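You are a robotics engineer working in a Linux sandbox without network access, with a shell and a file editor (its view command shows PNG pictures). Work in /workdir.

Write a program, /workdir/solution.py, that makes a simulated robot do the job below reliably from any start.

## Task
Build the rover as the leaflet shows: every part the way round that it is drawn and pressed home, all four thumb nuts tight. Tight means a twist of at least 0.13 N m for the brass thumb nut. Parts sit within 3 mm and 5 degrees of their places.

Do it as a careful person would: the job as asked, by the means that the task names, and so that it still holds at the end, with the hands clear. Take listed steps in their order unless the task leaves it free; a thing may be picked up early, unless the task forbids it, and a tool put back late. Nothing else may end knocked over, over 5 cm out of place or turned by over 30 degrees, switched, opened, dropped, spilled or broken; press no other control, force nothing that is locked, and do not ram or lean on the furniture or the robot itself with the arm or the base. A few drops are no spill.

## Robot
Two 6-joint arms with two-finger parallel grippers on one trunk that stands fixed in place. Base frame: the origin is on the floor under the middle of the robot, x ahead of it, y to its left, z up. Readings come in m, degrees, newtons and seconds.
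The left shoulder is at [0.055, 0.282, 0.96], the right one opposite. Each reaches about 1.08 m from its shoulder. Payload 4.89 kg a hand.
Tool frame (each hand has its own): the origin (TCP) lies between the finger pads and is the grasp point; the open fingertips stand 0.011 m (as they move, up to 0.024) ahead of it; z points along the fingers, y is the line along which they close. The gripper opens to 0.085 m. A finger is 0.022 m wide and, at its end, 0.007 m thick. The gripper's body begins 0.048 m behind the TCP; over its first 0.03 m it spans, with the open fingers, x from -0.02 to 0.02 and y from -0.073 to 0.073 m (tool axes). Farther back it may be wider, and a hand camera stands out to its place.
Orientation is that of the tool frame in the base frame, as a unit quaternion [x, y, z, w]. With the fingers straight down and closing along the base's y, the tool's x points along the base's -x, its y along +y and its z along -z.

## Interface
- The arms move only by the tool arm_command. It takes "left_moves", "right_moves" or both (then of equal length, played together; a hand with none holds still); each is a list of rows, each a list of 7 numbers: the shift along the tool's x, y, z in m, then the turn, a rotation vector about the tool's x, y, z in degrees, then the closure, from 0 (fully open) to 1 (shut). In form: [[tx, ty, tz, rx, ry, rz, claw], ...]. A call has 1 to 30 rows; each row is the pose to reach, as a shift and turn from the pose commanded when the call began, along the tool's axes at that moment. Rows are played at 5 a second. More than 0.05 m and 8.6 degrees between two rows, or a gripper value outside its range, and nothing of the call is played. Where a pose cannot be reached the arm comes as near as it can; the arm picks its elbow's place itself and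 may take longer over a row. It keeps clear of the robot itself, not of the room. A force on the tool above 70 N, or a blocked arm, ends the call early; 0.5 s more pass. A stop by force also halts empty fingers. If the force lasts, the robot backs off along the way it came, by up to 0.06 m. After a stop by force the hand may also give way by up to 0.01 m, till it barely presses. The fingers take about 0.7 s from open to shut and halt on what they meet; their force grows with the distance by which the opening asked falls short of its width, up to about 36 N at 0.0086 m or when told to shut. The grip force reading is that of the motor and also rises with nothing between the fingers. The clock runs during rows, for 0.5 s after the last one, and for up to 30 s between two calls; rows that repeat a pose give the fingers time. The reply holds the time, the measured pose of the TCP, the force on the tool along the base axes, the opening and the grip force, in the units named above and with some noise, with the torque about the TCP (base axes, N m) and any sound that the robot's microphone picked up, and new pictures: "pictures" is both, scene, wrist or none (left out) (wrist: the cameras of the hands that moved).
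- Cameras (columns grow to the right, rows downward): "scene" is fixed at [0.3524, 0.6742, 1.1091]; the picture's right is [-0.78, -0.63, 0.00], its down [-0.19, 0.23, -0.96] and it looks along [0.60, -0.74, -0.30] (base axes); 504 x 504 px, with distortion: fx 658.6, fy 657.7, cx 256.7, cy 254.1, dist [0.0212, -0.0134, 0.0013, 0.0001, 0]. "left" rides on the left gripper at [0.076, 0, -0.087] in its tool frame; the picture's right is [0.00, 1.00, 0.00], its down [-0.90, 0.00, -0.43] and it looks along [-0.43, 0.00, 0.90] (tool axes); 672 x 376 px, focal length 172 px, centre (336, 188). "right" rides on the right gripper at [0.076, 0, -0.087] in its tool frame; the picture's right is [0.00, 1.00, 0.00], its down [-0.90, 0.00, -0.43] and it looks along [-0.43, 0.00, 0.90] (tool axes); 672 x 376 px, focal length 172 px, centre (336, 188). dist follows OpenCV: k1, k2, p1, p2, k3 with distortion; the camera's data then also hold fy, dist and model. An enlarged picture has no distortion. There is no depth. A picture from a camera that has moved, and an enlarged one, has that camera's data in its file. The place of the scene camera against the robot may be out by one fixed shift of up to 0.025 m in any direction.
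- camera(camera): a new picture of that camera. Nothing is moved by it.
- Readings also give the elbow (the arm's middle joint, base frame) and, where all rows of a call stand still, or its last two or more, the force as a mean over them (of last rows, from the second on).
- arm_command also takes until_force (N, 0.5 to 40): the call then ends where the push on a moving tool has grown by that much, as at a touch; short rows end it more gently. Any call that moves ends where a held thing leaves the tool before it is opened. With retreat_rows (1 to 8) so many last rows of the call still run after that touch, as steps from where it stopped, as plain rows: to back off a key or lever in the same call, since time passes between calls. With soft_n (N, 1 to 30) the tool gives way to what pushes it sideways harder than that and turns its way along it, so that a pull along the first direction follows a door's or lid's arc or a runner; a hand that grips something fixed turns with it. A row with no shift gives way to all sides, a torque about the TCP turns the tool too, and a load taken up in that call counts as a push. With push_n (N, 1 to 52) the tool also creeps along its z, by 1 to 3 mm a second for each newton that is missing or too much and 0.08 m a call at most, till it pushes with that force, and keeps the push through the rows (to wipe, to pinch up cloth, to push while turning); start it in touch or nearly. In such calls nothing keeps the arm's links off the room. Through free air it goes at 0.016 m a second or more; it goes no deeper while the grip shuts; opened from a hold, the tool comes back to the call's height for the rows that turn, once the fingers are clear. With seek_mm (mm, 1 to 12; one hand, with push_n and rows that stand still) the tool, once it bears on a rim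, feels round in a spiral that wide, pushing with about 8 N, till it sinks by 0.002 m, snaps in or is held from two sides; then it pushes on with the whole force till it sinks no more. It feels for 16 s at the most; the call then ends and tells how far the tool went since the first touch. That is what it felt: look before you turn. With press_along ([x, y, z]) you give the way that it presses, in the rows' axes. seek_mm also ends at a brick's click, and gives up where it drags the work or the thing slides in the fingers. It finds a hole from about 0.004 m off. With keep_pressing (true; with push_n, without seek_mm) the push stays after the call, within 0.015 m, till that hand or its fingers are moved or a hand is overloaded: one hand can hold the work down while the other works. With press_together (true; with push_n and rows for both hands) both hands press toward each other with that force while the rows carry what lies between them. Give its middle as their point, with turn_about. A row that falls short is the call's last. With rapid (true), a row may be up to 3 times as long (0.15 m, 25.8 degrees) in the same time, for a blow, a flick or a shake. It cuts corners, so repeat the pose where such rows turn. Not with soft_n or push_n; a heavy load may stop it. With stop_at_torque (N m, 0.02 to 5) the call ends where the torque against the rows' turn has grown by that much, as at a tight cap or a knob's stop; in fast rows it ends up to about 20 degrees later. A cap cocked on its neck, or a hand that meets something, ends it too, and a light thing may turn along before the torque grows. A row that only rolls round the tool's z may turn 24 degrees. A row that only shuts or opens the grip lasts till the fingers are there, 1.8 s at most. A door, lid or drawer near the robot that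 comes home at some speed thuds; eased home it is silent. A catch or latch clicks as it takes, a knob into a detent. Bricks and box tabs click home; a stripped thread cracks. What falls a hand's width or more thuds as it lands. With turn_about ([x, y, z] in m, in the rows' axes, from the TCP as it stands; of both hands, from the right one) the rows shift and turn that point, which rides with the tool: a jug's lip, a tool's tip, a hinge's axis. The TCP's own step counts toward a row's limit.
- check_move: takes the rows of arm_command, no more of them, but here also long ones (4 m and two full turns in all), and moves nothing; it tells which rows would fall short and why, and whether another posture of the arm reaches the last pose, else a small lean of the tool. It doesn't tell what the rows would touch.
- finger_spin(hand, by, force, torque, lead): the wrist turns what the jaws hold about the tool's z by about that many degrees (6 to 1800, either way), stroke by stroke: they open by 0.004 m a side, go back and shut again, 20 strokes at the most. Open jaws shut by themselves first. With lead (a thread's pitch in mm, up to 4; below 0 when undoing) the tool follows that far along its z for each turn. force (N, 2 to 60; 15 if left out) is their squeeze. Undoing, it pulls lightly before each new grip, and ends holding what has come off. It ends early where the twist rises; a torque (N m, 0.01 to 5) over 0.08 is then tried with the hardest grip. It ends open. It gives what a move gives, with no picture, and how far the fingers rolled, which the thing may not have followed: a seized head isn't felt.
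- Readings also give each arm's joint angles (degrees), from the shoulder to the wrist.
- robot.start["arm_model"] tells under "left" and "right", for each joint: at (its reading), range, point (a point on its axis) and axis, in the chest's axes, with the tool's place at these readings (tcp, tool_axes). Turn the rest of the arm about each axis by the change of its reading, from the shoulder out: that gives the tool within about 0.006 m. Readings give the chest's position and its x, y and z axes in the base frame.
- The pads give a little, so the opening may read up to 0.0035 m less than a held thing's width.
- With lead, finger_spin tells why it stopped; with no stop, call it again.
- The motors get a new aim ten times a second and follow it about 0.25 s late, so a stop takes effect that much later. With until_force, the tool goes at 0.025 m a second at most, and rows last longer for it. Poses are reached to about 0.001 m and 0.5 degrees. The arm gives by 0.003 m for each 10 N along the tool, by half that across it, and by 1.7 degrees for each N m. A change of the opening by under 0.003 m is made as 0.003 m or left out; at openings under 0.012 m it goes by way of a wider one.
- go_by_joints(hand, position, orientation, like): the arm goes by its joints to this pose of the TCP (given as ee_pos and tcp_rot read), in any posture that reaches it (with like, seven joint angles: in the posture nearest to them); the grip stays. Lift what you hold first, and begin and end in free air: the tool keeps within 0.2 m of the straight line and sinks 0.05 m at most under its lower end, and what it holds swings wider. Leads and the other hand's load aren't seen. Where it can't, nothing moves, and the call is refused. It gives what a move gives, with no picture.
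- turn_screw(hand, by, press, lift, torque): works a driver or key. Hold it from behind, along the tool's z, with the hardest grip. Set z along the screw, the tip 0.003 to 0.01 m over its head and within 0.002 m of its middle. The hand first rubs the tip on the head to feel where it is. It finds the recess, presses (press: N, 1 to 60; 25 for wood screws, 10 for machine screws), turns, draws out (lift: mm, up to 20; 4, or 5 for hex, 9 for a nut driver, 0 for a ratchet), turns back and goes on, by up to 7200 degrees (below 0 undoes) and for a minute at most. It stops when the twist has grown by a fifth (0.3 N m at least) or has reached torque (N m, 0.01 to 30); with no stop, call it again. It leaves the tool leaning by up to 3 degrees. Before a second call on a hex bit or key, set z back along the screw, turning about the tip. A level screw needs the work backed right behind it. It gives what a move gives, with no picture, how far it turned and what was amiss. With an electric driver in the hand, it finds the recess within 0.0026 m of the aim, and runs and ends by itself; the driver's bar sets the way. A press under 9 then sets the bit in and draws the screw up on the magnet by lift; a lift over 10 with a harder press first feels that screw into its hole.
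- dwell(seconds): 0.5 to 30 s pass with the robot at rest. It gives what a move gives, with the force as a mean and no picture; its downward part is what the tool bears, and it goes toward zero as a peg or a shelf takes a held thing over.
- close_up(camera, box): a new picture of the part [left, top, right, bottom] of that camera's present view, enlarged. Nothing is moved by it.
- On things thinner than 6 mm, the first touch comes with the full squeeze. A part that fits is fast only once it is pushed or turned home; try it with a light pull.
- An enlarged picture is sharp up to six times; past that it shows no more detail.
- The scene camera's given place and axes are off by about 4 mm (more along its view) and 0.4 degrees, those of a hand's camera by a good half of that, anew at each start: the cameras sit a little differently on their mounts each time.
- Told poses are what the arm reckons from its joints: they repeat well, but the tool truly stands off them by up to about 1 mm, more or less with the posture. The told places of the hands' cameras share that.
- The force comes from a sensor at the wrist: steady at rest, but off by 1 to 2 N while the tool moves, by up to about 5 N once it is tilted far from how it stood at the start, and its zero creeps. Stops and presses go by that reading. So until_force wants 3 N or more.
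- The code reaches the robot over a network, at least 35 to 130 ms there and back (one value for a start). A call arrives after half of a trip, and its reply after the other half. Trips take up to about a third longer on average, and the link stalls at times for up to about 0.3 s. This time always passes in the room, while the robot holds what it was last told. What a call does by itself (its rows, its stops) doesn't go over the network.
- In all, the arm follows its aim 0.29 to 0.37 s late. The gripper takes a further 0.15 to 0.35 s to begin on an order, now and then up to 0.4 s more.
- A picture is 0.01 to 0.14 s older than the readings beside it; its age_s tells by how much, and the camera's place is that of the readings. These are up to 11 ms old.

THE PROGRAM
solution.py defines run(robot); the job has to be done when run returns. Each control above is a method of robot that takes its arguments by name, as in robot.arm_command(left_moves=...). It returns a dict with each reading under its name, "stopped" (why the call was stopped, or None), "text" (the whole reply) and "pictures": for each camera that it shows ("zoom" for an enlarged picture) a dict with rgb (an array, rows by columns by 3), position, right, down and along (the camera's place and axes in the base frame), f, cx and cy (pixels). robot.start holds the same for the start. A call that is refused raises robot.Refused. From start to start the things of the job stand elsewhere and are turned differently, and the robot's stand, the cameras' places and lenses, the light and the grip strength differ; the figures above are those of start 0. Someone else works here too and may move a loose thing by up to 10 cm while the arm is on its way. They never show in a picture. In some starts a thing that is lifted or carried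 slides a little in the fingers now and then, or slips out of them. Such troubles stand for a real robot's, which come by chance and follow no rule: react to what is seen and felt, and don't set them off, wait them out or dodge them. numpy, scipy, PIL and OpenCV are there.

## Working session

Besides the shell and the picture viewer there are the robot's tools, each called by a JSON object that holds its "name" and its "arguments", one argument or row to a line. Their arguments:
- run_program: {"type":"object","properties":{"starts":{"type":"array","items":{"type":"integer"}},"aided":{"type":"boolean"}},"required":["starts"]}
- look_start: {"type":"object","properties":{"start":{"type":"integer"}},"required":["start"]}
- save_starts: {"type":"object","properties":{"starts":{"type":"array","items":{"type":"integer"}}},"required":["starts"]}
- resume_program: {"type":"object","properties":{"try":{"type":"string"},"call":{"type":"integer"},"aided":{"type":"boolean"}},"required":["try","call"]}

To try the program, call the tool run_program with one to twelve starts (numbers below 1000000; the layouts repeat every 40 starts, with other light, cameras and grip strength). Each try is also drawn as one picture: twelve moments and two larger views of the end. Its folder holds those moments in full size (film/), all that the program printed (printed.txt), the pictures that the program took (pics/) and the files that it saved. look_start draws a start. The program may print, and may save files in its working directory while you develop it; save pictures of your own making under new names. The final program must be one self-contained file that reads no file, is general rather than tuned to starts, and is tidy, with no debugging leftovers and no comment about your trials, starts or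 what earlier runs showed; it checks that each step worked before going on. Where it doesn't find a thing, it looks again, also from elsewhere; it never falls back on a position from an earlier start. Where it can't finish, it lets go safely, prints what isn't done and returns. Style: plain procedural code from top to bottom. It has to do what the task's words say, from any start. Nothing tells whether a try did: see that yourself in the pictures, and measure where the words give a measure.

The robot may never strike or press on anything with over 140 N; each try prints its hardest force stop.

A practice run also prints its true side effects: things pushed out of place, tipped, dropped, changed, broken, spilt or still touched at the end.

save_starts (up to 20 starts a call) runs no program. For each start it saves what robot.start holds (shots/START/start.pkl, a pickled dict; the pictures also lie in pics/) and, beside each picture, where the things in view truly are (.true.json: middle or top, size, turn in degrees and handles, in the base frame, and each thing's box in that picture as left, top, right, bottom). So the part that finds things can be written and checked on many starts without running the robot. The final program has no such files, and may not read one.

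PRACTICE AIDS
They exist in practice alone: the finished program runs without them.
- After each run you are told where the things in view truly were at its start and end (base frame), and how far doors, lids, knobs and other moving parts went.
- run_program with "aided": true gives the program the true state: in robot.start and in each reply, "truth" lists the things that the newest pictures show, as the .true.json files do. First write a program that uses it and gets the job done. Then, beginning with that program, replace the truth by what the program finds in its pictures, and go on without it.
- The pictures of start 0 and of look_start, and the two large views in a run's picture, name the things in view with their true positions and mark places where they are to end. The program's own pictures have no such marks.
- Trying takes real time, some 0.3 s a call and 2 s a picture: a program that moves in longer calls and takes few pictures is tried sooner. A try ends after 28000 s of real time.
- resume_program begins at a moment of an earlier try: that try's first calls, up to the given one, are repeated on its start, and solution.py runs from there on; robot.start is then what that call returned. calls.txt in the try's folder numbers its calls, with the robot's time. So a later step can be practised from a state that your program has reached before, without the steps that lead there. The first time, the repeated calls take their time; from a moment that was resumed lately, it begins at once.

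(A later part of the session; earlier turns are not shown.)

```bash
cd /workdir; cat src/a_geometry.py src/b_solids.py src/c_parts.py
```

```text
import functools
import itertools
import re

import cv2
import numpy as np
from scipy import ndimage
from scipy.spatial import ConvexHull
from scipy.spatial.transform import Rotation

# ---------------------------------------------------------------- frames

MM = 0.001
X, Y, Z = np.eye(3)
inv = np.linalg.inv


def dot(a, b):
    return (np.asarray(a, float) * b).sum(-1)


def norm(v):
    return np.sqrt(dot(v, v))


def unit(v):
    return np.asarray(v, float) / np.maximum(norm(v), 1e-12)[..., None]


def shift(x=0.0, y=0.0, z=0.0):
    pose = np.eye(4)
    pose[:3, 3] = x, y, z
    return pose


def turn(axis, degrees):
    pose = np.eye(4)
    pose[:3, :3] = cv2.Rodrigues(np.radians(degrees) * np.asarray(axis, float))[0]
    return pose


def placed(pose, point):
    """The same orientation, at another point."""
    pose = pose.copy()
    pose[:3, 3] = point
    return pose


def apply(pose, points):
    """Points carried by a pose, or by each of several poses."""
    spun = np.asarray(points, float) @ pose[..., :3, :3].swapaxes(-1, -2)
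    return spun + (pose[..., None, :3, 3] if np.ndim(points) > 1 else pose[..., :3, 3])


def rotvec(pose):
    return np.degrees(Rotation.from_matrix(pose[:3, :3]).as_rotvec())


def swing(a, b):
    """The smallest turn that takes direction a to direction b."""
    axis = np.cross(a, b)
    return turn(unit(axis) if norm(axis) > 1e-9 else X, angle(a, b))


def heading(v):
    return np.degrees(np.arctan2(v[1], v[0]))


def angle(a, b):
    return np.degrees(np.arctan2(norm(np.cross(a, b)), dot(a, b)))


def wrap(degrees):
    return (degrees + 180.0) % 360.0 - 180.0


DOWN = turn(Y, 180)


def tool_down(yaw, lean=0.0, toward=0.0):
    """Fingers down, rolled by yaw, then leant so that they point a little toward a heading."""
    axis = np.array([np.sin(np.radians(toward)), -np.cos(np.radians(toward)), 0.0])
    return turn(axis, lean) @ turn(Z, yaw) @ DOWN


# ---------------------------------------------------------------- arm kinematics

HANDS = ("left", "right")
SIDE = {"left": 1.0, "right": -1.0}
OTHER = {"left": "right", "right": "left"}


def posture(hand, poses):
    """The elbow-up arm for tool poses: stretch (m), wrist angles (degrees) and the middles of the wrist's joints."""
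    side = SIDE[hand]
    base = np.array([0.06, 0.42 * side, 0.96])
    y, z = poses[..., :3, 1], poses[..., :3, 2]
    wrist = poses[..., :3, 3] - 0.242 * z
    to_wrist = wrist - base
    swivel = np.arctan2(to_wrist[..., 1], to_wrist[..., 0]) + side * np.arcsin(np.minimum(1, 0.134 / norm(to_wrist[..., :2])))
    ahead = np.stack([np.cos(swivel), np.sin(swivel), 0 * swivel], -1)
    across = np.cross(Z, ahead)
    link = unit(np.cross(z, across))
    knuckle = wrist - 0.1 * link
    forearm = knuckle + side * 0.127 * across
    zero = np.cross(link, z)
    return {
        "stretch": np.hypot(dot(knuckle - base, ahead), knuckle[..., 2] - base[2]),
        "yaw": np.degrees(np.arcsin(np.clip(dot(z, across), -1, 1))),
        "roll": np.degrees(np.arctan2(dot(np.cross(zero, y), z), dot(zero, y))),
        "joints": np.stack([wrist, knuckle, forearm], -2),
    }


# ---------------------------------------------------------------- shapes (sizes in mm)


def hull(colour, corners):
    """A convex solid: its faces, and its edges with the faces on either side."""
    corners = np.asarray(corners, float) * MM
    shell = ConvexHull(corners)
    planes, face = np.unique(np.round(shell.equations, 7), axis=0, return_inverse=True)
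    own, opposite = np.nonzero(face[:, None] < face[shell.neighbors])
    sides = planes[np.stack([face[own], face[shell.neighbors[own, opposite]]], 1), :3]
    middle = (corners.min(0) + corners.max(0)) / 2
    return {
        "colour": colour,
        "corners": corners,
        "triangles": shell.simplices,
        "normals": planes[:, :3],
        "offsets": -planes[:, 3],
        "edges": shell.simplices[own[:, None], (opposite[:, None] + [1, 2]) % 3],
        "sides": sides,
        "crisp": (sides[:, 0] * sides[:, 1]).sum(1) < 0.6,
        "middle": middle,
        "radius": norm(corners - middle).max(),
    }


def block(colour, x, y, z, bevel=0.0):
    """A box; each of x, y, z is a span, or a width about zero."""
    spans = np.array([(-v / 2, v / 2) if np.isscalar(v) else v for v in (x, y, z)], float)
    signs = np.array([[a, b, c] for a in (-1, 1) for b in (-1, 1) for c in (-1, 1)])
    half = abs(spans[:, 1] - spans[:, 0]) / 2
    insets = bevel * (1 - np.eye(3)) if bevel else np.zeros((1, 3))
    return hull(colour, np.vstack([spans.mean(1) + signs * (half - inset) for inset in insets]))


def rod(colour, profile, axis=2, at=(0, 0), facets=20):
    """A round solid about an axis, from (place along the axis, diameter) pairs."""
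    around = np.linspace(0, 2 * np.pi, facets, endpoint=False)
    circle = np.stack([np.cos(around), np.sin(around)], 1) / (1 + np.cos(np.pi / facets))
    return hull(colour, np.vstack([np.insert(at + circle * width, axis, place, 1) for place, width in profile]))


def frame(colour, at, inner, wall, z, lead=0.8):
    """Four walls round a rectangular socket, with a lead-in at the top."""
    (x, y), (a, b) = at, np.array(inner) / 2
    section = [(0, z[0]), (0, z[1] - lead), (lead, z[1]), (wall, z[1]), (wall, z[0])]
    sides = [[(1, 1), (1, -1)], [(-1, 1), (-1, -1)], [(1, 1), (-1, 1)], [(1, -1), (-1, -1)]]
    return [hull(colour, [[x + u * (a + d), y + v * (b + d), h] for d, h in section for u, v in ends]) for ends in sides]


def plate(colour, width, length, z, radius):
    """A flat plate with rounded corners."""
    arc = np.radians(np.linspace(0, 90, 5))
    quarter = np.stack([np.cos(arc), np.sin(arc)], 1) * radius + [width / 2 - radius, length / 2 - radius]
    return hull(colour, [[a * x, b * y, h] for x, y in quarter for a in (-1, 1) for b in (-1, 1) for h in z])


def cast(solids, origin, rays):
    """Where unit rays first meet the solids: distance, index of the solid (-1 for none) and face normal."""
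    depth, which, facing = np.full(len(rays), np.inf), np.full(len(rays), -1), np.zeros((len(rays), 3))
    for index, solid in enumerate(solids):
        to_middle = solid["middle"] - origin
        near = np.flatnonzero(to_middle @ to_middle - (rays @ to_middle) ** 2 < solid["radius"] ** 2)
        if not len(near):
            continue
        slope = rays[near] @ solid["normals"].T + 1e-12
        reach = (solid["offsets"] - solid["normals"] @ origin) / slope
        entries = np.where(slope < 0, reach, -np.inf)
        entry = entries.max(1)
        hit = (entry > 0) & (entry < np.where(slope > 0, reach, np.inf).min(1)) & (entry < depth[near])
        depth[near[hit]], which[near[hit]] = entry[hit], index
        facing[near[hit]] = solid["normals"][entries[hit].argmax(1)]
    return depth, which, facing


def moved(solids, pose):
    """The solids, put at a pose."""
    spin = pose[:3, :3].T
    return [
        {
            **solid,
            "corners": apply(pose, solid["corners"]),
            "middle": apply(pose, solid["middle"]),
            "normals": solid["normals"] @ spin,
            "offsets": solid["offsets"] + solid["normals"] @ spin @ pose[:3, 3],
            "sides": solid["sides"] @ spin,
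        }
        for solid in solids
    ]


def skin(solids, spacing):
    """Points all over the solids' surfaces."""
    points = [solid["corners"] for solid in solids]
    for a, b, c in np.vstack([solid["corners"][solid["triangles"]] for solid in solids]):
        count = int(1.5 * norm([a - b, b - c, c - a]).max() / spacing) + 1
        u, v = np.array(np.tril_indices(count + 1))[..., None] / count
        points.append(a + u * (b - a) + v * (c - b))
    points = np.vstack(points)
    return points[np.unique(np.round(points / spacing) @ [1e6, 1e3, 1], return_index=True)[1]]


# ---------------------------------------------------------------- the kit
# Each part is described as it sits in the rover: y forward, z up.

TABLE = 0.74
POSTS = [(-37, -76), (37, -76), (-37, 42), (37, 42)]


def chassis_shape():
    solids = [plate("black", 107.7, 175.7, (14, 17), 10), block("steel", 24, (-49, -43), (17, 17.3))]
    solids += frame("black", (0, -26), (27.2, 49.2), 2.4, (17, 23))
    solids += frame("black", (0, 76), (40.5, 8.5), 2.4, (17, 24))
    for x, colour in ((41, "red"), (-41, "blue")):
        solids += frame("black", (x, -26), (19.5, 66.5), 2.4, (17, 23))
        solids.append(block(colour, (x - 8.5, x + 8.5), (-57, -39), (17, 17.3)))
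    for post in POSTS:
        solids.append(rod("black", [(17, 4.8), (44, 4.8)], at=post, facets=10))
        solids.append(rod("steel", [(44, 4.9), (52.3, 4.9), (53, 3.4)], at=post, facets=10))
    return solids


def battery_shape():
    def section(y, inset):
        rim = [(12 - inset, 8.5 - inset), (13 - inset, 7.5 - inset)]
        return [[a * x, y, 8.5 + b * z] for x, z in rim for a in (-1, 1) for b in (-1, 1)]

    return [
        hull("orange", section(-12.6, 0) + section(23, 0) + section(24, 1)),
        hull("black", section(-12.6, 0) + section(-20, 0) + section(-21, 1)),
        rod("steel", [(-24, 7.8), (-21, 7.8)], 1, (6.2, 8.5), 8),
        rod("steel", [(-24, 5.2), (-21, 5.2)], 1, (-6.2, 8.5), 8),
    ]


def motor_shape(colour, side):
    return [
        block("yellow", 19, (-9, 33), (0, 22.5), 1),
        block("yellow", 19, (-33, -9), (0, 3), 0.5),
        rod("steel", [(-24, 18.6), (-9, 18.6)], 1, (0, 12)),
        rod(colour, [(-33, 16), (-31.5, 18.6), (-24, 18.6)], 1, (0, 12)),
        rod("black", [(side * 9.5, 5.6), (side * 9.55, 5.6)], 0, (20, 11), 12),
    ]


def wheel_shape():
    """About the z axis, the axle pointing down."""
    return [
        rod("black", [(-10, 52.3), (-7.8, 56), (7.8, 56), (10, 52.3)], facets=32),
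        rod("yellow", [(-10.1, 42), (10.1, 42)], facets=24),
        rod("yellow", [(-15, 9.2), (-10.1, 9.2)], facets=12),
        rod("steel", [(-26, 3.4), (-25.2, 5), (-15, 5)], facets=12),
    ]


def deck_shape():
    solids = [block("teal", 96, 160, (0, 3))]
    solids += [rod("", [(-0.05, 6), (3.05, 6)], at=(x, y + 8), facets=12) for x, y in POSTS]
    solids += frame("black", (0, -6), (12.6, 40.6), 3, (3, 14)) + frame("black", (0, 70), (14.6, 8.6), 2.2, (3, 11))
    return solids + [rod("black", [(3, 14.6), (10, 14.6)], at=(0, -64)), rod("", [(9, 8.4), (10.05, 8.4)], at=(0, -64))]


def board_shape():
    return [
        plate("red", 42.2, 58, (0, 1.6), 1.5),
        block("black", 12, 40, (-10, 0)),
        block("steel", 12, (-30, -16), (1.6, 11.6), 0.3),
        block("black", 12.5, (0, 12), (1.6, 2.5)),
        block("black", (18.2, 20.6), (-20, 26), (1.6, 10.2)),
        block("black", (-20.6, -18.2), (-20, 26), (1.6, 10.2)),
    ]


def sensor_shape():
    solids = [block("black", 14, 8, (-7, 0), 0.4), block("black", 20.4, 13, (0, 3.8), 0.3)]
    solids.append(block("blue", 44.8, (-5.3, -3.9), (3.8, 24)))
    for x in (-13, 13):
        solids += [rod("steel", [(-3.9, 16), (8.2, 16)], 1, (x, 14)), rod("black", [(8, 12), (8.25, 12)], 1, (x, 14))]
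    return solids


def tray_shape(colour):
    return [block(colour, 213, 273, (0, 5))] + frame(colour, (0, 0), (213, 273), 3.7, (0, 10))


def white_tray_shape():
    pegs = [rod("black", [(5, 4), (15, 4)], at=(x, -11), facets=8) for x in (-80, -30, 20, 70)]
    return tray_shape("white") + pegs + [block("black", (x - 3, x + 3), (34, 126), (5, 17)) for x in (-45, 45)]


def tan_tray_shape():
    solids = tray_shape("tan") + [rod("black", [(5, 14.6), (12, 14.6)], at=(30, 105))]
    solids += frame("black", (-50, 105), (14.6, 8.6), 2.2, (5, 13)) + frame("black", (-45, 5), (40.8, 8.8), 2.5, (5, 12))
    return solids + frame("black", (68, -50), (12.8, 40.8), 2.8, (5, 16.5))


SHAPES = {
    "chassis": chassis_shape(),
    "bumper": [block("red", 84, 15, (0, 12), 1.3), block("red", 40, 8, (-6, 0), 0.3)],
    "battery": battery_shape(),
    "red motor": motor_shape("red", 1),
    "blue motor": motor_shape("blue", -1),
    "wheel": wheel_shape(),
    "spacer": [rod("white", [(-14, 12.9), (14, 12.9)]), rod("black", [(-14.05, 5.7), (14.05, 5.7)], facets=12)],
    "deck": deck_shape(),
    "nut": [
        rod("brass", [(2.5, 19.8), (11, 19.8)]),
        rod("brass", [(0, 12), (2.5, 12)]),
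        rod("", [(-0.05, 5.4), (11.05, 5.4)], facets=12),
    ],
    "board": board_shape(),
    "lamp": [
        rod("black", [(-6.2, 6.4), (-5.5, 7.8), (0, 7.8)], facets=12),
        rod("black", [(0, 17.8), (5, 17.8)]),
        rod("amber", [(5, 17), (16, 16.6), (20.6, 12.1)]),
    ],
    "sensor": sensor_shape(),
    "white tray": white_tray_shape(),
    "tan tray": tan_tray_shape(),
    "leaflet": [hull("white", [[x, y, z] for x, z in ((0, 0), (160, 300), (170, 0)) for y in (-209, 209)])],
}


# ---------------------------------------------------------------- the gripper


def fingertip(opening):
    """How far the fingertips stand ahead of the TCP at an opening (both in mm)."""
    return np.sqrt(57.5**2 - (opening / 2 - 5.7) ** 2) - 33.6


def closure(opening):
    """The claw value that gives an opening in mm."""
    return float(np.interp(opening, [0, 13.2, 25.2, 43.2, 60, 85.2], [1, 0.85, 0.7, 0.5, 0.3, 0]))


@functools.cache
def gripper_shape(opening):
    """The two pads first, then the links, the body and the camera, in the tool's frame."""
    a, t = opening / 2, fingertip(opening)
    knee = np.array([0.62 * a + 9.7, 0.62 * t - 57])
    links = [
        (7.5, [(a + 7, t - 6), (a + 11.5, t - 7), (a + 13.5, t - 13), (a + 13.5, t - 50), (a + 7, t - 50)]),
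        (13.5, [(a + 1.5, t - 42), (a + 8, t - 38), (a + 28, t - 44), (a + 32, t - 51), (a + 26, t - 58), (a + 3, t - 52)]),
        (13.5, [(a + 2, t - 46), (a + 14, t - 46), (19, -78), (8, -78)]),
        (17.8, [knee + [-6.5, 3], knee + [6.5, 3], (7, -84), (20, -84)]),
        (11, [(a + 20, t - 52), (a + 32, t - 50), (0.4 * a + 59, t - 96), (0.4 * a + 52, t - 103), (28, -92), (28, -76)]),
    ]
    pad = [(7.5, t), (10, t - 1), (11, t - 3.5), (11, t - 37.5)]
    solids = [hull("black", [[b * x, s * y, z] for x, z in pad for b in (-1, 1) for y in (a, a + 7.3)]) for s in (-1, 1)]
    solids += [hull("black", [[b * x, s * y, z] for y, z in side for b in (-1, 1)]) for x, side in links for s in (-1, 1)]
    return solids + [
        hull("black", [[b * 17, s * y, z] for y, z in ((18, -48), (40, -76), (38, -100)) for b in (-1, 1) for s in (-1, 1)]),
        rod("black", [(-96, 66), (-101, 76), (-190, 78)], facets=12),
        block("black", (-54, -30), 33, (-119, -81)),
        hull("black", [[x, y, z] for x, z in ((36, -115), (36, -127), (75, -100), (75, -111)) for y in (-7, 7)]),
        hull("black", [[x, y, z] for x, z in ((65, -92), (86, -81), (99, -104), (77, -116)) for y in (-16, 16)]),
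    ]
```

```bash
cd /workdir; cat src/d_vision.py src/e_finding.py
```

```text
# ---------------------------------------------------------------- fitting shapes to pictures

MOUNT = np.array([[0, -0.9024, -0.4308, 0.076], [1, 0, 0, 0], [0, -0.4308, 0.9024, -0.087], [0, 0, 0, 1.0]])
CORRECTION = {hand: np.eye(4) for hand in HANDS}

# Per colour: log red/green, log blue/green, log lightness, and how much that lightness varies.
PALETTE = {
    "red": (0.8, 0.0, 4.7, 9),
    "orange": (0.47, -0.55, 4.9, 9),
    "amber": (0.42, -0.9, 4.9, 9),
    "yellow": (0.16, -0.92, 5.0, 9),
    "brass": (0.14, -0.66, 5.0, 9),
    "blue": (-0.35, 0.55, 4.6, 9),
    "teal": (-0.62, 0.07, 5.0, 9),
    "tan": (0.15, -0.16, 5.1, 0.6),
    "white": (0.0, -0.01, 5.35, 0.45),
    "steel": (0.02, -0.03, 4.9, 9),
    "black": (-0.02, 0.04, 4.0, 0.5),
    "": (0.0, 0.0, 4.9, 9),
}
COLOURS = list(PALETTE)
TINTS = np.array(list(PALETTE.values()))[:, :3]
BLACK, NOTHING = COLOURS.index("black"), COLOURS.index("")
TABLE_TINT = np.array([-0.13, 0.11])
GLARE = 5.42


def lens(picture):
    """The camera's pose for a picture."""
    return picture["camera"] @ CORRECTION[picture["hand"]]


def pixels(picture, points):
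    """Where points, given in the camera's frame, fall in the picture."""
    return points[..., :2] / np.maximum(points[..., 2:], 0.005) * picture["f"] + picture["centre"]


def inside(picture, spots, border=3):
    return ((spots > border) & (spots < np.array(picture["rgb"].shape[1::-1]) - border)).all(-1)


def sample(image, spots):
    spots = (spots - 0.5).astype(np.float32)
    return cv2.remap(image, spots[..., 0], spots[..., 1], cv2.INTER_LINEAR, borderMode=cv2.BORDER_REPLICATE)


def tint(rgb):
    logs = np.log(rgb + np.float32(12))
    return np.stack([logs[..., 0] - logs[..., 1], logs[..., 2] - logs[..., 1], np.log(rgb.mean(-1) + np.float32(12))], -1)


def likeness(tints, colour):
    """How well tints suit a colour, from 0 to 1."""
    red, blue, light, spread = PALETTE[colour]
    strength = np.hypot(red, blue)
    off = (tints[..., :2] - [red, blue]) @ turn(Z, heading([red, blue]))[:2, :2]
    if strength > 0.4:
        off[..., 1] *= strength / np.maximum(strength + off[..., 0], strength)
        off[..., 0] = np.minimum(off[..., 0], 0)
    darker = tints[..., 2] - light
    darker = np.maximum(darker, 0) if colour == "black" else np.minimum(darker, 0)
    widths = 0.06 + strength * np.array([0.25, 0.07])
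    like = np.exp(-0.5 * (((off / widths) ** 2).sum(-1) + (darker / spread) ** 2))
    return np.maximum(like, 0.8 * (tints[..., 2] > GLARE)) if colour == "brass" else like


def outline(solids, eye, step):
    """Points on the edges that show from the eye: place, direction, and colour and facing on either side."""
    ends = np.vstack([solid["corners"][solid["edges"]] for solid in solids])
    sides = np.vstack([solid["sides"] for solid in solids])
    front = np.einsum("eij,ej->ei", sides, eye - ends[:, 0]) > 0
    ends = ends[(front[:, 0] != front[:, 1]) | (front[:, 0] & np.concatenate([solid["crisp"] for solid in solids]))]
    along = ends[:, 1] - ends[:, 0]
    total = np.concatenate([[0], np.cumsum(norm(np.cross(along, unit(ends[:, 0] - eye))))])
    place = np.interp(np.arange(step / 2, total[-1], step), total, np.arange(len(total)))
    edge = np.minimum(place.astype(int), len(ends) - 1)
    points, along = ends[edge, 0] + along[edge] * (place - edge)[:, None], unit(along[edge])
    across = unit(np.cross(points - eye, along))
    rays = unit(points - eye + across * np.array([-0.12, 0, 0.12])[:, None, None] * MM)
    depth, which, facing = (v.reshape(3, len(points), -1) for v in cast(solids, eye, rays.reshape(-1, 3)))
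    depth = np.minimum(depth[..., 0], 9.0)
    colour = np.array([COLOURS.index(solid["colour"]) for solid in solids] + [NOTHING])[which[::2, :, 0]]
    flush = (colour[0] == colour[1]) & ((facing[0] * facing[2]).sum(1) > 0.6) & (abs(depth[0] - depth[2]) < MM)
    shows = (depth[1] > norm(points - eye) - 0.2 * MM) & ~flush
    return points[shows], across[shows], colour.T[shows], facing[::2].swapaxes(0, 1)[shows]


def edges_in(picture, solids, pose, spacing):
    """The unhidden outline of solids at a pose, in the camera's frame, with the step in tint expected across it."""
    camera = lens(picture)
    to_camera = inv(camera) @ pose
    distance = np.median([norm(apply(to_camera, solid["middle"])) for solid in solids])
    points, across, colour, facing = outline(solids, inv(to_camera)[:3, 3], spacing * distance / picture["f"])
    points, across = apply(to_camera, points), across @ to_camera[:3, :3].T
    spots = pixels(picture, points)
    keep = inside(picture, spots) & (points[:, 2] > 0.02)
    for blocker, where in picture["blockers"]:
        seen_from = inv(where) @ camera
        for aside in (-0.7 * MM, 0.7 * MM):
            rays = unit(points[keep] + aside * across[keep]) @ seen_from[:3, :3].T
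            keep[keep] = cast(blocker, seen_from[:3, 3], rays)[0] > norm(points[keep]) + 0.3 * MM
    points, across, spots, colour, upward = points[keep], across[keep], spots[keep], colour[keep], facing[keep] @ pose[2, :3]
    step = TINTS[colour[:, 1]] - TINTS[colour[:, 0]]
    dark = colour == BLACK
    step[:, 2] = np.where(dark[:, 0] != dark[:, 1], 1.0 * dark[:, 0] - dark[:, 1], 0)
    alike = colour[:, 0] == colour[:, 1]
    step[alike, 2] = 0.7 * np.diff(np.maximum(upward[alike], 0))[:, 0]
    along = np.cross(across, points)
    tangent = unit(pixels(picture, points + 1e-3 * along) - spots)
    return {"points": points, "spots": spots, "normals": tangent[:, ::-1] * [-1, 1], "colour": colour, "step": step}


def profiles(picture, edges, reach):
    """Across each edge point: offsets in pixels, and how well a real edge there suits the expected one."""
    offsets = np.arange(-reach - 2, reach + 2.1, 0.5)
    spots = edges["spots"][:, None] + edges["normals"][:, None] * offsets[:, None]
    along = edges["normals"][:, None, ::-1] * [1, -1]
    rgb = sum(sample(picture["rgb"], spots + k * along) for k in (-1.5, 0, 1.5)) / 3
    slope = norm(rgb[:, 6:-2] - rgb[:, 2:-6]) / 2
    tints = tint(rgb)
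    step = tints[:, 8:] - tints[:, :-8]
    sure = np.clip(norm(edges["step"]) / 0.35, 0, 1)[:, None]
    step[..., 2] *= np.where(abs(edges["step"][:, 2:]) > 0.1, 1, 0.4)
    suits = np.clip(0.25 + 1.5 * (unit(step) * unit(edges["step"])[:, None]).sum(-1), 0.05, 1)
    suits = np.maximum(suits, 0.7 * (np.maximum(tints[:, 8:, 2], tints[:, :-8, 2]) > GLARE))
    peak = np.zeros(slope.shape)
    peak[:, 1:-1] = (slope[:, 1:-1] >= slope[:, :-2]) & (slope[:, 1:-1] > slope[:, 2:])
    bend = np.minimum(np.roll(slope, 1, 1) - 2 * slope + np.roll(slope, -1, 1), -1e-6)
    exact = offsets[4:-4] + 0.25 * np.clip((np.roll(slope, 1, 1) - np.roll(slope, -1, 1)) / bend, -1, 1)
    faint = np.maximum(slope - 0.8, 0)
    return exact, peak * faint / (faint + 3) * (sure * suits + (1 - sure) * 0.6)


def nudge(twist):
    """The pose for a small shift (m) and turn (radians)."""
    return shift(*twist[:3]) @ turn(twist[3:], np.degrees(1))


def carried(pose):
    """The matrix that carries a small shift and turn from a pose's own axes into those it is given in."""
    spin = pose[:3, :3]
    return np.block([[spin, np.cross(pose[:3, 3], spin.T).T], [np.zeros((3, 3)), spin]])


def edge_term(picture, solids, pose, reach, spacing=5):
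    """Edge candidates for a picture, and how each point's offset changes as the solids move before the camera."""
    edges = edges_in(picture, solids, pose, spacing)
    points, normals = edges["points"], edges["normals"]
    if len(points) < 5:
        return None
    depth = points[:, 2:]
    pull = np.hstack([normals, -(normals * points[:, :2]).sum(1, keepdims=True) / depth]) * picture["f"] / depth
    scale = max(1.0, reach * picture["f"] / np.median(depth))
    offsets, worth = profiles(picture, edges, int(min(max(scale, 3), 40)))
    return {"slopes": np.hstack([pull, np.cross(points, pull)]), "offsets": offsets, "worth": worth, "scale": scale}


def best_step(terms, stiffness, rest):
    """Robust least squares: the unknowns that bring the edge points onto edges, held toward rest by stiffness."""
    step = np.zeros(len(rest))
    for narrow in (0.7, 0.5, 0.35, 0.25, 0.2):
        weights, pulls = stiffness.copy(), stiffness @ (rest - step)
        for term in terms:
            width = max(term["scale"] * narrow, 0.9)
            gaps = term["offsets"] - (term["slopes"] @ step)[:, None]
            worth = term["worth"] * np.exp(-0.5 * (gaps / width) ** 2)
            best = np.arange(len(gaps)), worth.argmax(1)
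            weighed = term["slopes"].T * worth[best] / width**2 * 0.3
            weights += weighed @ term["slopes"]
            pulls += weighed @ gaps[best]
        step += np.linalg.solve(weights, pulls)
    return step


def fit(solids, pose, pictures, reaches=(4, 2, 1), spread=(20, 20, 20, 30, 30, 30), axes=None):
    """The pose, near the given one, at which the solids suit the pictures; spread (mm, degrees) is along axes."""
    axes = placed(np.eye(4) if axes is None else axes, pose[:3, 3])
    stiffness = np.diag(1 / (np.array(spread) * np.repeat([MM, np.radians(1)], 3)) ** 2)
    gone = np.zeros(6)
    for reach in reaches:
        terms = []
        for picture in pictures:
            term = edge_term(picture, solids, pose, reach * MM)
            if term:
                terms.append({**term, "slopes": term["slopes"] @ carried(inv(lens(picture)) @ axes)})
        step = best_step(terms, stiffness, -gone)
        pose, gone = axes @ nudge(step) @ inv(axes) @ pose, gone + step
        axes = placed(axes, pose[:3, 3])
    return pose


# ---------------------------------------------------------------- finding things

# What to look for: per kind its key colour, middle and radius (mm) of the patch of that colour, the axes that may point up.
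LOOKS = {
    "tan tray": ("tan", (0, 0, 5), 110, [Z]),
    "white tray": ("white", (0, 0, 5), 110, [Z]),
    "chassis": ("black", (0, 0, 17), 60, [Z]),
    "deck": ("teal", (0, 0, 3), 55, [Z]),
    "wheel": ("black", (0, 0, 0), 16, [Y, -Z, unit([0, 0.6, 1])]),
    "red motor": ("yellow", (0, 12, 14), 12, [Z, X, -X, -Z]),
    "blue motor": ("yellow", (0, 12, 14), 12, [Z, X, -X, -Z]),
    "battery": ("orange", (0, 6, 10), 14, [Z, X, -X]),
    "board": ("red", (0, 0, 1), 22, [Z, -Z, unit([0.65, 0, 1]), unit([-0.65, 0, 1])]),
    "bumper": ("red", (0, 0, 5), 14, [Z, Y, -Z, unit([0, 1, 0.8])]),
    "sensor": ("blue", (0, -5, 14), 12, [-Y, unit([0, -1, -0.7]), unit([0, -1, 0.5]), Y, Z]),
    "lamp": ("amber", (0, 0, 12), 8, [Y, Z]),
    "nut": ("brass", (0, 0, 7), 9, [Z, -Z, unit([0, 0.55, 1])]),
    "spacer": ("white", (0, 0, 0), 8, [Y]),
}
ROUND = ("wheel", "spacer", "nut", "lamp")
COUNT = {kind: {"wheel": 2, "spacer": 4, "nut": 4}.get(kind, 1) for kind in SHAPES}
LEVEL = ("tan tray", "white tray", "chassis", "leaflet")
SURE = {kind: 0.1 if kind in LEVEL else {"board": 0.18, "spacer": 0.3, "nut": 0.28}.get(kind, 0.25) for kind in SHAPES}
FREE, FLAT = (20, 20, 20, 30, 30, 30), (20, 20, 0.001, 0.001, 0.001, 30)


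@functools.cache
def corners_of(kind):
    points = np.vstack([solid["corners"] for solid in SHAPES[kind]])
    return points[ConvexHull(points).vertices]


def middle_of(kind):
    return (corners_of(kind).min(0) + corners_of(kind).max(0)) / 2


def size_of(kind):
    return norm(corners_of(kind) - middle_of(kind)).max()


def foot(kind, pose):
    return apply(pose, corners_of(kind))[:, 2].min()


def floor_at(things, point):
    """The height of the table, or of the floor of the tray that lies at a point."""
    trays = [apply(inv(thing["pose"]), point) for thing in things if "tray" in thing["kind"]]
    return TABLE + 0.005 * any((abs(spot[:2]) < [0.11, 0.14]).all() for spot in trays)


def along_sight(picture, point, height):
    """The point at a height that the picture shows in the same place."""
    eye = lens(picture)[:3, 3]
    return eye + (point - eye) * (height - eye[2]) / (point[2] - eye[2])


def level_grid(middle, half, cell):
    """Points of a level grid, indexed [x, y]."""
    counts = np.round(np.broadcast_to(half, 2) / cell)
    x, y = np.meshgrid(*(np.arange(-n, n + 1) * cell for n in counts), indexing="ij")
    return middle + np.stack([x, y, 0 * x], -1)


def tints_at(picture, points):
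    """The picture's tints where it shows these points, and whether it does."""
    spots = pixels(picture, apply(inv(lens(picture)), points))
    return tint(sample(picture["rgb"], spots)), inside(picture, spots)


def balance(picture):
    """Log gains for red, green and blue that give the table top its own tint."""
    tints, shown = tints_at(picture, level_grid([0.8, 0, TABLE], (0.2, 0.6), 0.005))
    tints = tints[shown & (tints[..., 2] > 4.5)][:, :2]
    bluish = tints[:, 1] - tints[:, 0]
    usual = np.median(tints[bluish > np.median(bluish)], 0)
    for _ in range(5):
        usual = np.median(tints[norm(tints - usual) < 0.05], 0)
    return 1.1 * np.insert(TABLE_TINT - usual, 1, 0).astype(np.float32)


def balanced(rgb, gains):
    """The picture with the gains applied, but less so where it is nearly white."""
    return rgb * np.exp(gains * np.clip((255 - rgb.mean(-1, keepdims=True)) / 50, 0, 1))


def patches(picture, colour, radius, area):
    """Points where the picture shows a patch of a colour of about that radius, within an area (middle, half size)."""
    cell = max(radius / 8, MM)
    grid = level_grid(area[0], area[1], cell)
    tints, shown = tints_at(picture, grid)
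    like = (likeness(tints, colour) * shown).astype(np.float32)
    blur = [cv2.GaussianBlur(like, (0, 0), k * radius / cell) for k in (0.6, 1.8)]
    stands_out = blur[0] - blur[1]
    peak = (stands_out == ndimage.maximum_filter(stands_out, int(2 * radius / cell) + 1)) & (stands_out > 0.12)
    return grid[peak]


def rings(picture, area, known):
    """Poses of standing spacers, told by their tops: a bright ring round a dark hole."""
    grid = level_grid([*area[0][:2], TABLE + 0.0305], area[1], 0.7 * MM)
    tints, shown = tints_at(picture, grid)
    light = cv2.GaussianBlur(tints[..., 2], (0, 0), 1)
    around = [np.roll(light, (round(6.7 * np.cos(a)), round(6.7 * np.sin(a))), (0, 1)) for a in np.arange(12) * np.pi / 6]
    depth = (np.min(around, 0) - light) * shown * (np.min(around, 0) > 4.9)
    tops = grid[(depth == ndimage.maximum_filter(depth, 9)) & (depth > 0.3)]
    return [shift(*along_sight(picture, top, floor_at(known, top) + 0.028) - 0.014 * Z) for top in tops]


def stereo(kind, picture, point, pictures):
    """The point on a picture's line of sight at which all pictures show a kind's colour best."""
    colour, _, radius, _ = LOOKS[kind]
    points = np.array([along_sight(picture, point, TABLE + height) for height in np.arange(0.005, 0.09, 0.002)])
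    patch = level_grid(np.zeros(3), radius * MM, radius * MM / 3).reshape(-1, 3)
    return points[sum(likeness(tints_at(other, points[:, None] + patch)[0], colour).mean(1) for other in pictures).argmax()]


def all_ways_up(kind):
    heights, around = np.linspace(-1, 1, 50), 2.4 * np.arange(50)
    ups = np.stack([np.sqrt(1 - heights**2) * np.cos(around), np.sqrt(1 - heights**2) * np.sin(around), heights], 1)
    return [turn(X, tilt)[2, :3] for tilt in range(0, 181, 15)] if kind in ROUND else ups


def match(kind, picture, point, floor=None):
    """The poses near a point whose colours suit the picture best, each with its score; on a floor, or else any way up."""
    key, ups = LOOKS[kind][1], LOOKS[kind][3] if floor else all_ways_up(kind)
    solids = SHAPES[kind]
    eye, cell, slack = lens(picture)[:3, 3], max(size_of(kind) / 13, 0.9 * MM), 5
    grid = level_grid(point, 17 * cell, cell)
    tints, shown = tints_at(picture, level_grid(point, (17 + slack) * cell, cell / 2))
    names = sorted({solid["colour"] for solid in solids} - {"", "steel"})
    like = np.stack([np.where(shown, likeness(tints, name), 0.3) for name in names], -1).astype(np.float32)
    like = np.atleast_3d(cv2.GaussianBlur(like, (3, 3), 1))[::2, ::2]
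    labels = np.array([solid["colour"] for solid in solids] + ["-"])
    found = []
    for up in ups:
        rest = swing(up, Z)
        height = point[2] - apply(rest, key)[2] * MM
        if floor:
            height = TABLE if kind in LEVEL else floor + 0.01 * (kind == "deck") - foot(kind, rest)
        scored = []
        yaws = range(-120, -50, 10) if "tray" in kind else range(0, 360, 10)
        for yaw in [0] if kind in ROUND and abs(up[2]) == 1 else yaws:
            pose = turn(Z, yaw) @ rest
            lever = apply(pose, np.array(key) * MM)
            pose = placed(pose, along_sight(picture, point, height + lever[2]) - lever)
            rays = unit(grid - eye).reshape(-1, 3) @ pose[:3, :3]
            seen = labels[cast(solids, apply(inv(pose), eye), rays)[1]].reshape(grid.shape[:2])
            masks = np.stack([seen == name for name in names], -1)
            areas = masks.sum((0, 1))
            rim = np.atleast_3d(cv2.dilate(masks.astype(np.uint8), np.ones((5, 5)))) * ~masks
            weights = (masks / (areas + 1e-9) - 0.7 * rim / (rim.sum((0, 1)) + 1e-9)) * np.sqrt(areas) / np.sqrt(areas).sum()
            scores = cv2.matchTemplate(like, weights.astype(np.float32), cv2.TM_CCORR)
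            offset = (np.array(np.unravel_index(scores.argmax(), scores.shape)) - slack) * cell
            scored.append((scores.max(), shift(*offset) @ pose))
        found.append(max(scored, key=lambda entry: entry[0]))
    return found


def agreement(solids, pose, pictures):
    """How well the pictures bear out solids at a pose: the share of their outline with a fitting edge and colours."""
    total, count, seen = 0.0, 8.0, {}
    for picture in pictures:
        edges = edges_in(picture, solids, pose, 4)
        if len(edges["spots"]) < 5:
            continue
        slack = max(1.0, 0.5 * MM * picture["f"] / np.median(edges["points"][:, 2]))
        offsets, worth = profiles(picture, edges, int(2 * slack))
        good = (worth * np.exp(-0.5 * (offsets / slack) ** 2)).max(1)
        sides = tint(sample(picture["rgb"], edges["spots"][:, None] + (slack + 2) * edges["normals"][:, None] * [[-1], [1]]))
        for index in set(edges["colour"].ravel()) - {NOTHING, COLOURS.index("steel")}:
            here = edges["colour"] == index
            like = np.sqrt(likeness(sides, COLOURS[index]))
            good *= np.where(here, 0.4 + 0.6 * like, 1).prod(1)
            if here.sum() > 8 and (index != BLACK or len(solids) < 5):
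                seen[index] = max(seen.get(index, 0), like[here].mean())
        weight = np.where(edges["colour"][:, 0] == edges["colour"][:, 1], 0.3, 1.0)
        total, count = total + good @ weight, count + weight.sum()
    return total / count * min(1.0, 0.4 + 1.5 * min(seen.values(), default=1))


def showing(pictures, point):
    """The pictures that show a point, of the one hand that sees it best."""
    shown = [p for p in pictures if inside(p, pixels(p, apply(inv(lens(p)), point)), 10)]
    views = [[p for p in shown if p["hand"] == hand] for hand in HANDS]
    return max(views, key=lambda some: sum(norm(lens(p)[:3, 3] - point) ** -3 for p in some))


def settle_on(kind, pose, pictures, known=()):
    """A thing, fitted to the pictures from a guessed pose, with a score for how well they bear it out."""
    pictures = showing(pictures, pose[:3, 3])
    wide = min(size_of(kind) / MM / 7, 12)
    pose = fit(SHAPES[kind], pose, pictures, (wide + 0.5,), FLAT)
    pose = fit(SHAPES[kind], pose, pictures, (wide + 0.5, wide / 2 + 1, 1.5, 1), FLAT if kind in LEVEL else FREE)
    sunk = max(0.0, floor_at(known, pose[:3, 3]) - 2 * MM - foot(kind, pose)) * (kind not in LEVEL + ("deck",))
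    return {"kind": kind, "pose": pose, "score": agreement(SHAPES[kind], pose, pictures) - 20 * sunk}


def right_way_round(thing, pictures, known):
    """The thing, or the same turned end for end if the pictures bear that out better; a nut is told by its collar."""
    kind, pose = thing["kind"], thing["pose"]
    if kind == "nut":
        other = pose @ shift(0, 0, 13.5 * MM) @ turn(X, 180)
    else:
        other = pose @ shift(*2 * middle_of(kind)[:2]) @ turn(Z, 180)
    both = [thing, settle_on(kind, other, pictures, known)]
    scores = [one["score"] for one in both]
    if kind == "nut":
        knurl, collar = SHAPES["nut"][:1], [{**SHAPES["nut"][1], "colour": ""}]
        hiding = [[{**p, "blockers": p["blockers"] + [(knurl, one["pose"])]} for p in pictures] for one in both]
        scores = [agreement(collar, one["pose"], seen) + 0.15 * max(one["pose"][2, 2], 0) for one, seen in zip(both, hiding)]
        note("collar", np.round(scores, 2), np.round([one["pose"][2, 2] for one in both], 1), np.round([one["score"] for one in both], 2))  #D
    return both[np.argmax(scores)]


def explained(things, picture, point, colour):
    """Whether a known thing accounts for a patch of colour at a point."""
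    eye = lens(picture)[:3, 3]
    for thing in things:
        solids, back = SHAPES[thing["kind"]], inv(thing["pose"])
        which = cast(solids, apply(back, eye), unit(point - eye)[None] @ back[:3, :3].T)[1][0]
        if which >= 0 and "tray" not in thing["kind"] and (thing["kind"] == "leaflet" or solids[which]["colour"] == colour):
            return True
    return False


def overlap(a, b):
    """Whether the middle of one of two things lies within the box of the other."""
    for one, other in ((a, b), (b, a)):
        point, box = apply(inv(other["pose"]) @ one["pose"], middle_of(one["kind"])), corners_of(other["kind"])
        if not {a["kind"], b["kind"]} & {"deck", *LEVEL} and (point > box.min(0)).all() and (point < box.max(0)).all():
            return True
    return False


def guesses_for(kind, pictures, area, known, tumbled):
    """Rough poses for a kind of thing, the most promising first."""
    colour, _, radius, _ = LOOKS[kind]
    guesses = []
    for picture in pictures:
        for point in patches(picture, colour, radius * MM, area):
            if explained(known, picture, point, colour):
                continue
            place = (stereo(kind, picture, point, pictures), None) if tumbled else (point, floor_at(known, point))
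            guesses += [guess for guess in match(kind, picture, *place) if guess[0] > 0.2]
        if kind == "spacer":
            guesses += [(1, pose) for pose in rings(picture, area, known)]
    if COUNT[kind] > 1 or tumbled:
        reach, spread = ((5, 3), FREE) if tumbled else ((2,), FLAT)
        guesses = sorted(guesses, key=lambda guess: -guess[0])[: 60 if tumbled else None]
        guesses = [(0, fit(SHAPES[kind], pose, showing(pictures, pose[:3, 3]), reach, spread)) for _, pose in guesses]
        guesses = [(agreement(SHAPES[kind], pose, showing(pictures, pose[:3, 3])), pose) for _, pose in guesses]
    return [pose for _, pose in sorted(guesses, key=lambda guess: -guess[0])]


def discover(kind, pictures, area, known, wanted, tumbled=False):
    """Up to so many things of a kind that the pictures show within an area, apart from the known things."""
    tried = []
    for pose in guesses_for(kind, pictures, area, known, tumbled):
        alike = (norm((pose - old)[:3, 3]) < 0.3 * size_of(kind) and angle(pose[2, :3], old[2, :3]) < 10 for old in tried)
        if len(tried) < 6 + 5 * wanted and not any(alike):
            tried.append(pose)
    found = [settle_on(kind, pose, pictures, known) for pose in tried]
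    chosen = []
    for thing in sorted(found, key=lambda thing: -thing["score"]):
        if len(chosen) < wanted and thing["score"] > SURE[kind] and not any(overlap(thing, other) for other in known + chosen):
            chosen.append(thing)
    return chosen


def find_leaflet(tray, pictures):
    """The leaflet stands behind the tan tray and to its left."""
    guesses = [shift(*tray[:3, 3]) @ shift(x, y) @ turn(Z, yaw) for x in (0.18, 0.21) for y in (0.22, 0.26, 0.3) for yaw in (-5, 5)]
    return max((settle_on("leaflet", pose, pictures) for pose in guesses), key=lambda thing: thing["score"])


def calibrate(hand, thing, pictures):
    """Fits a level thing and the place of a hand's camera on its mount together."""
    spread = np.r_[FLAT, [2] * 3, [0.25] * 3] * np.tile(np.repeat([MM, np.radians(1)], 3), 2)
    for reach in (8, 6, 4, 3, 2, 1.5, 1):
        axes = shift(*thing["pose"][:3, 3])
        terms = []
        for picture in pictures:
            term = edge_term(picture, SHAPES[thing["kind"]], thing["pose"], reach * MM)
            if term:
                terms.append({**term, "slopes": np.hstack([term["slopes"] @ carried(inv(lens(picture)) @ axes), -term["slopes"]])})
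        off = np.r_[np.zeros(6), CORRECTION[hand][:3, 3], np.radians(rotvec(CORRECTION[hand]))]
        step = best_step(terms, np.diag(1 / spread**2), -off)
        thing["pose"] = axes @ nudge(step[:6]) @ inv(axes) @ thing["pose"]
        CORRECTION[hand] = CORRECTION[hand] @ nudge(step[6:])
```

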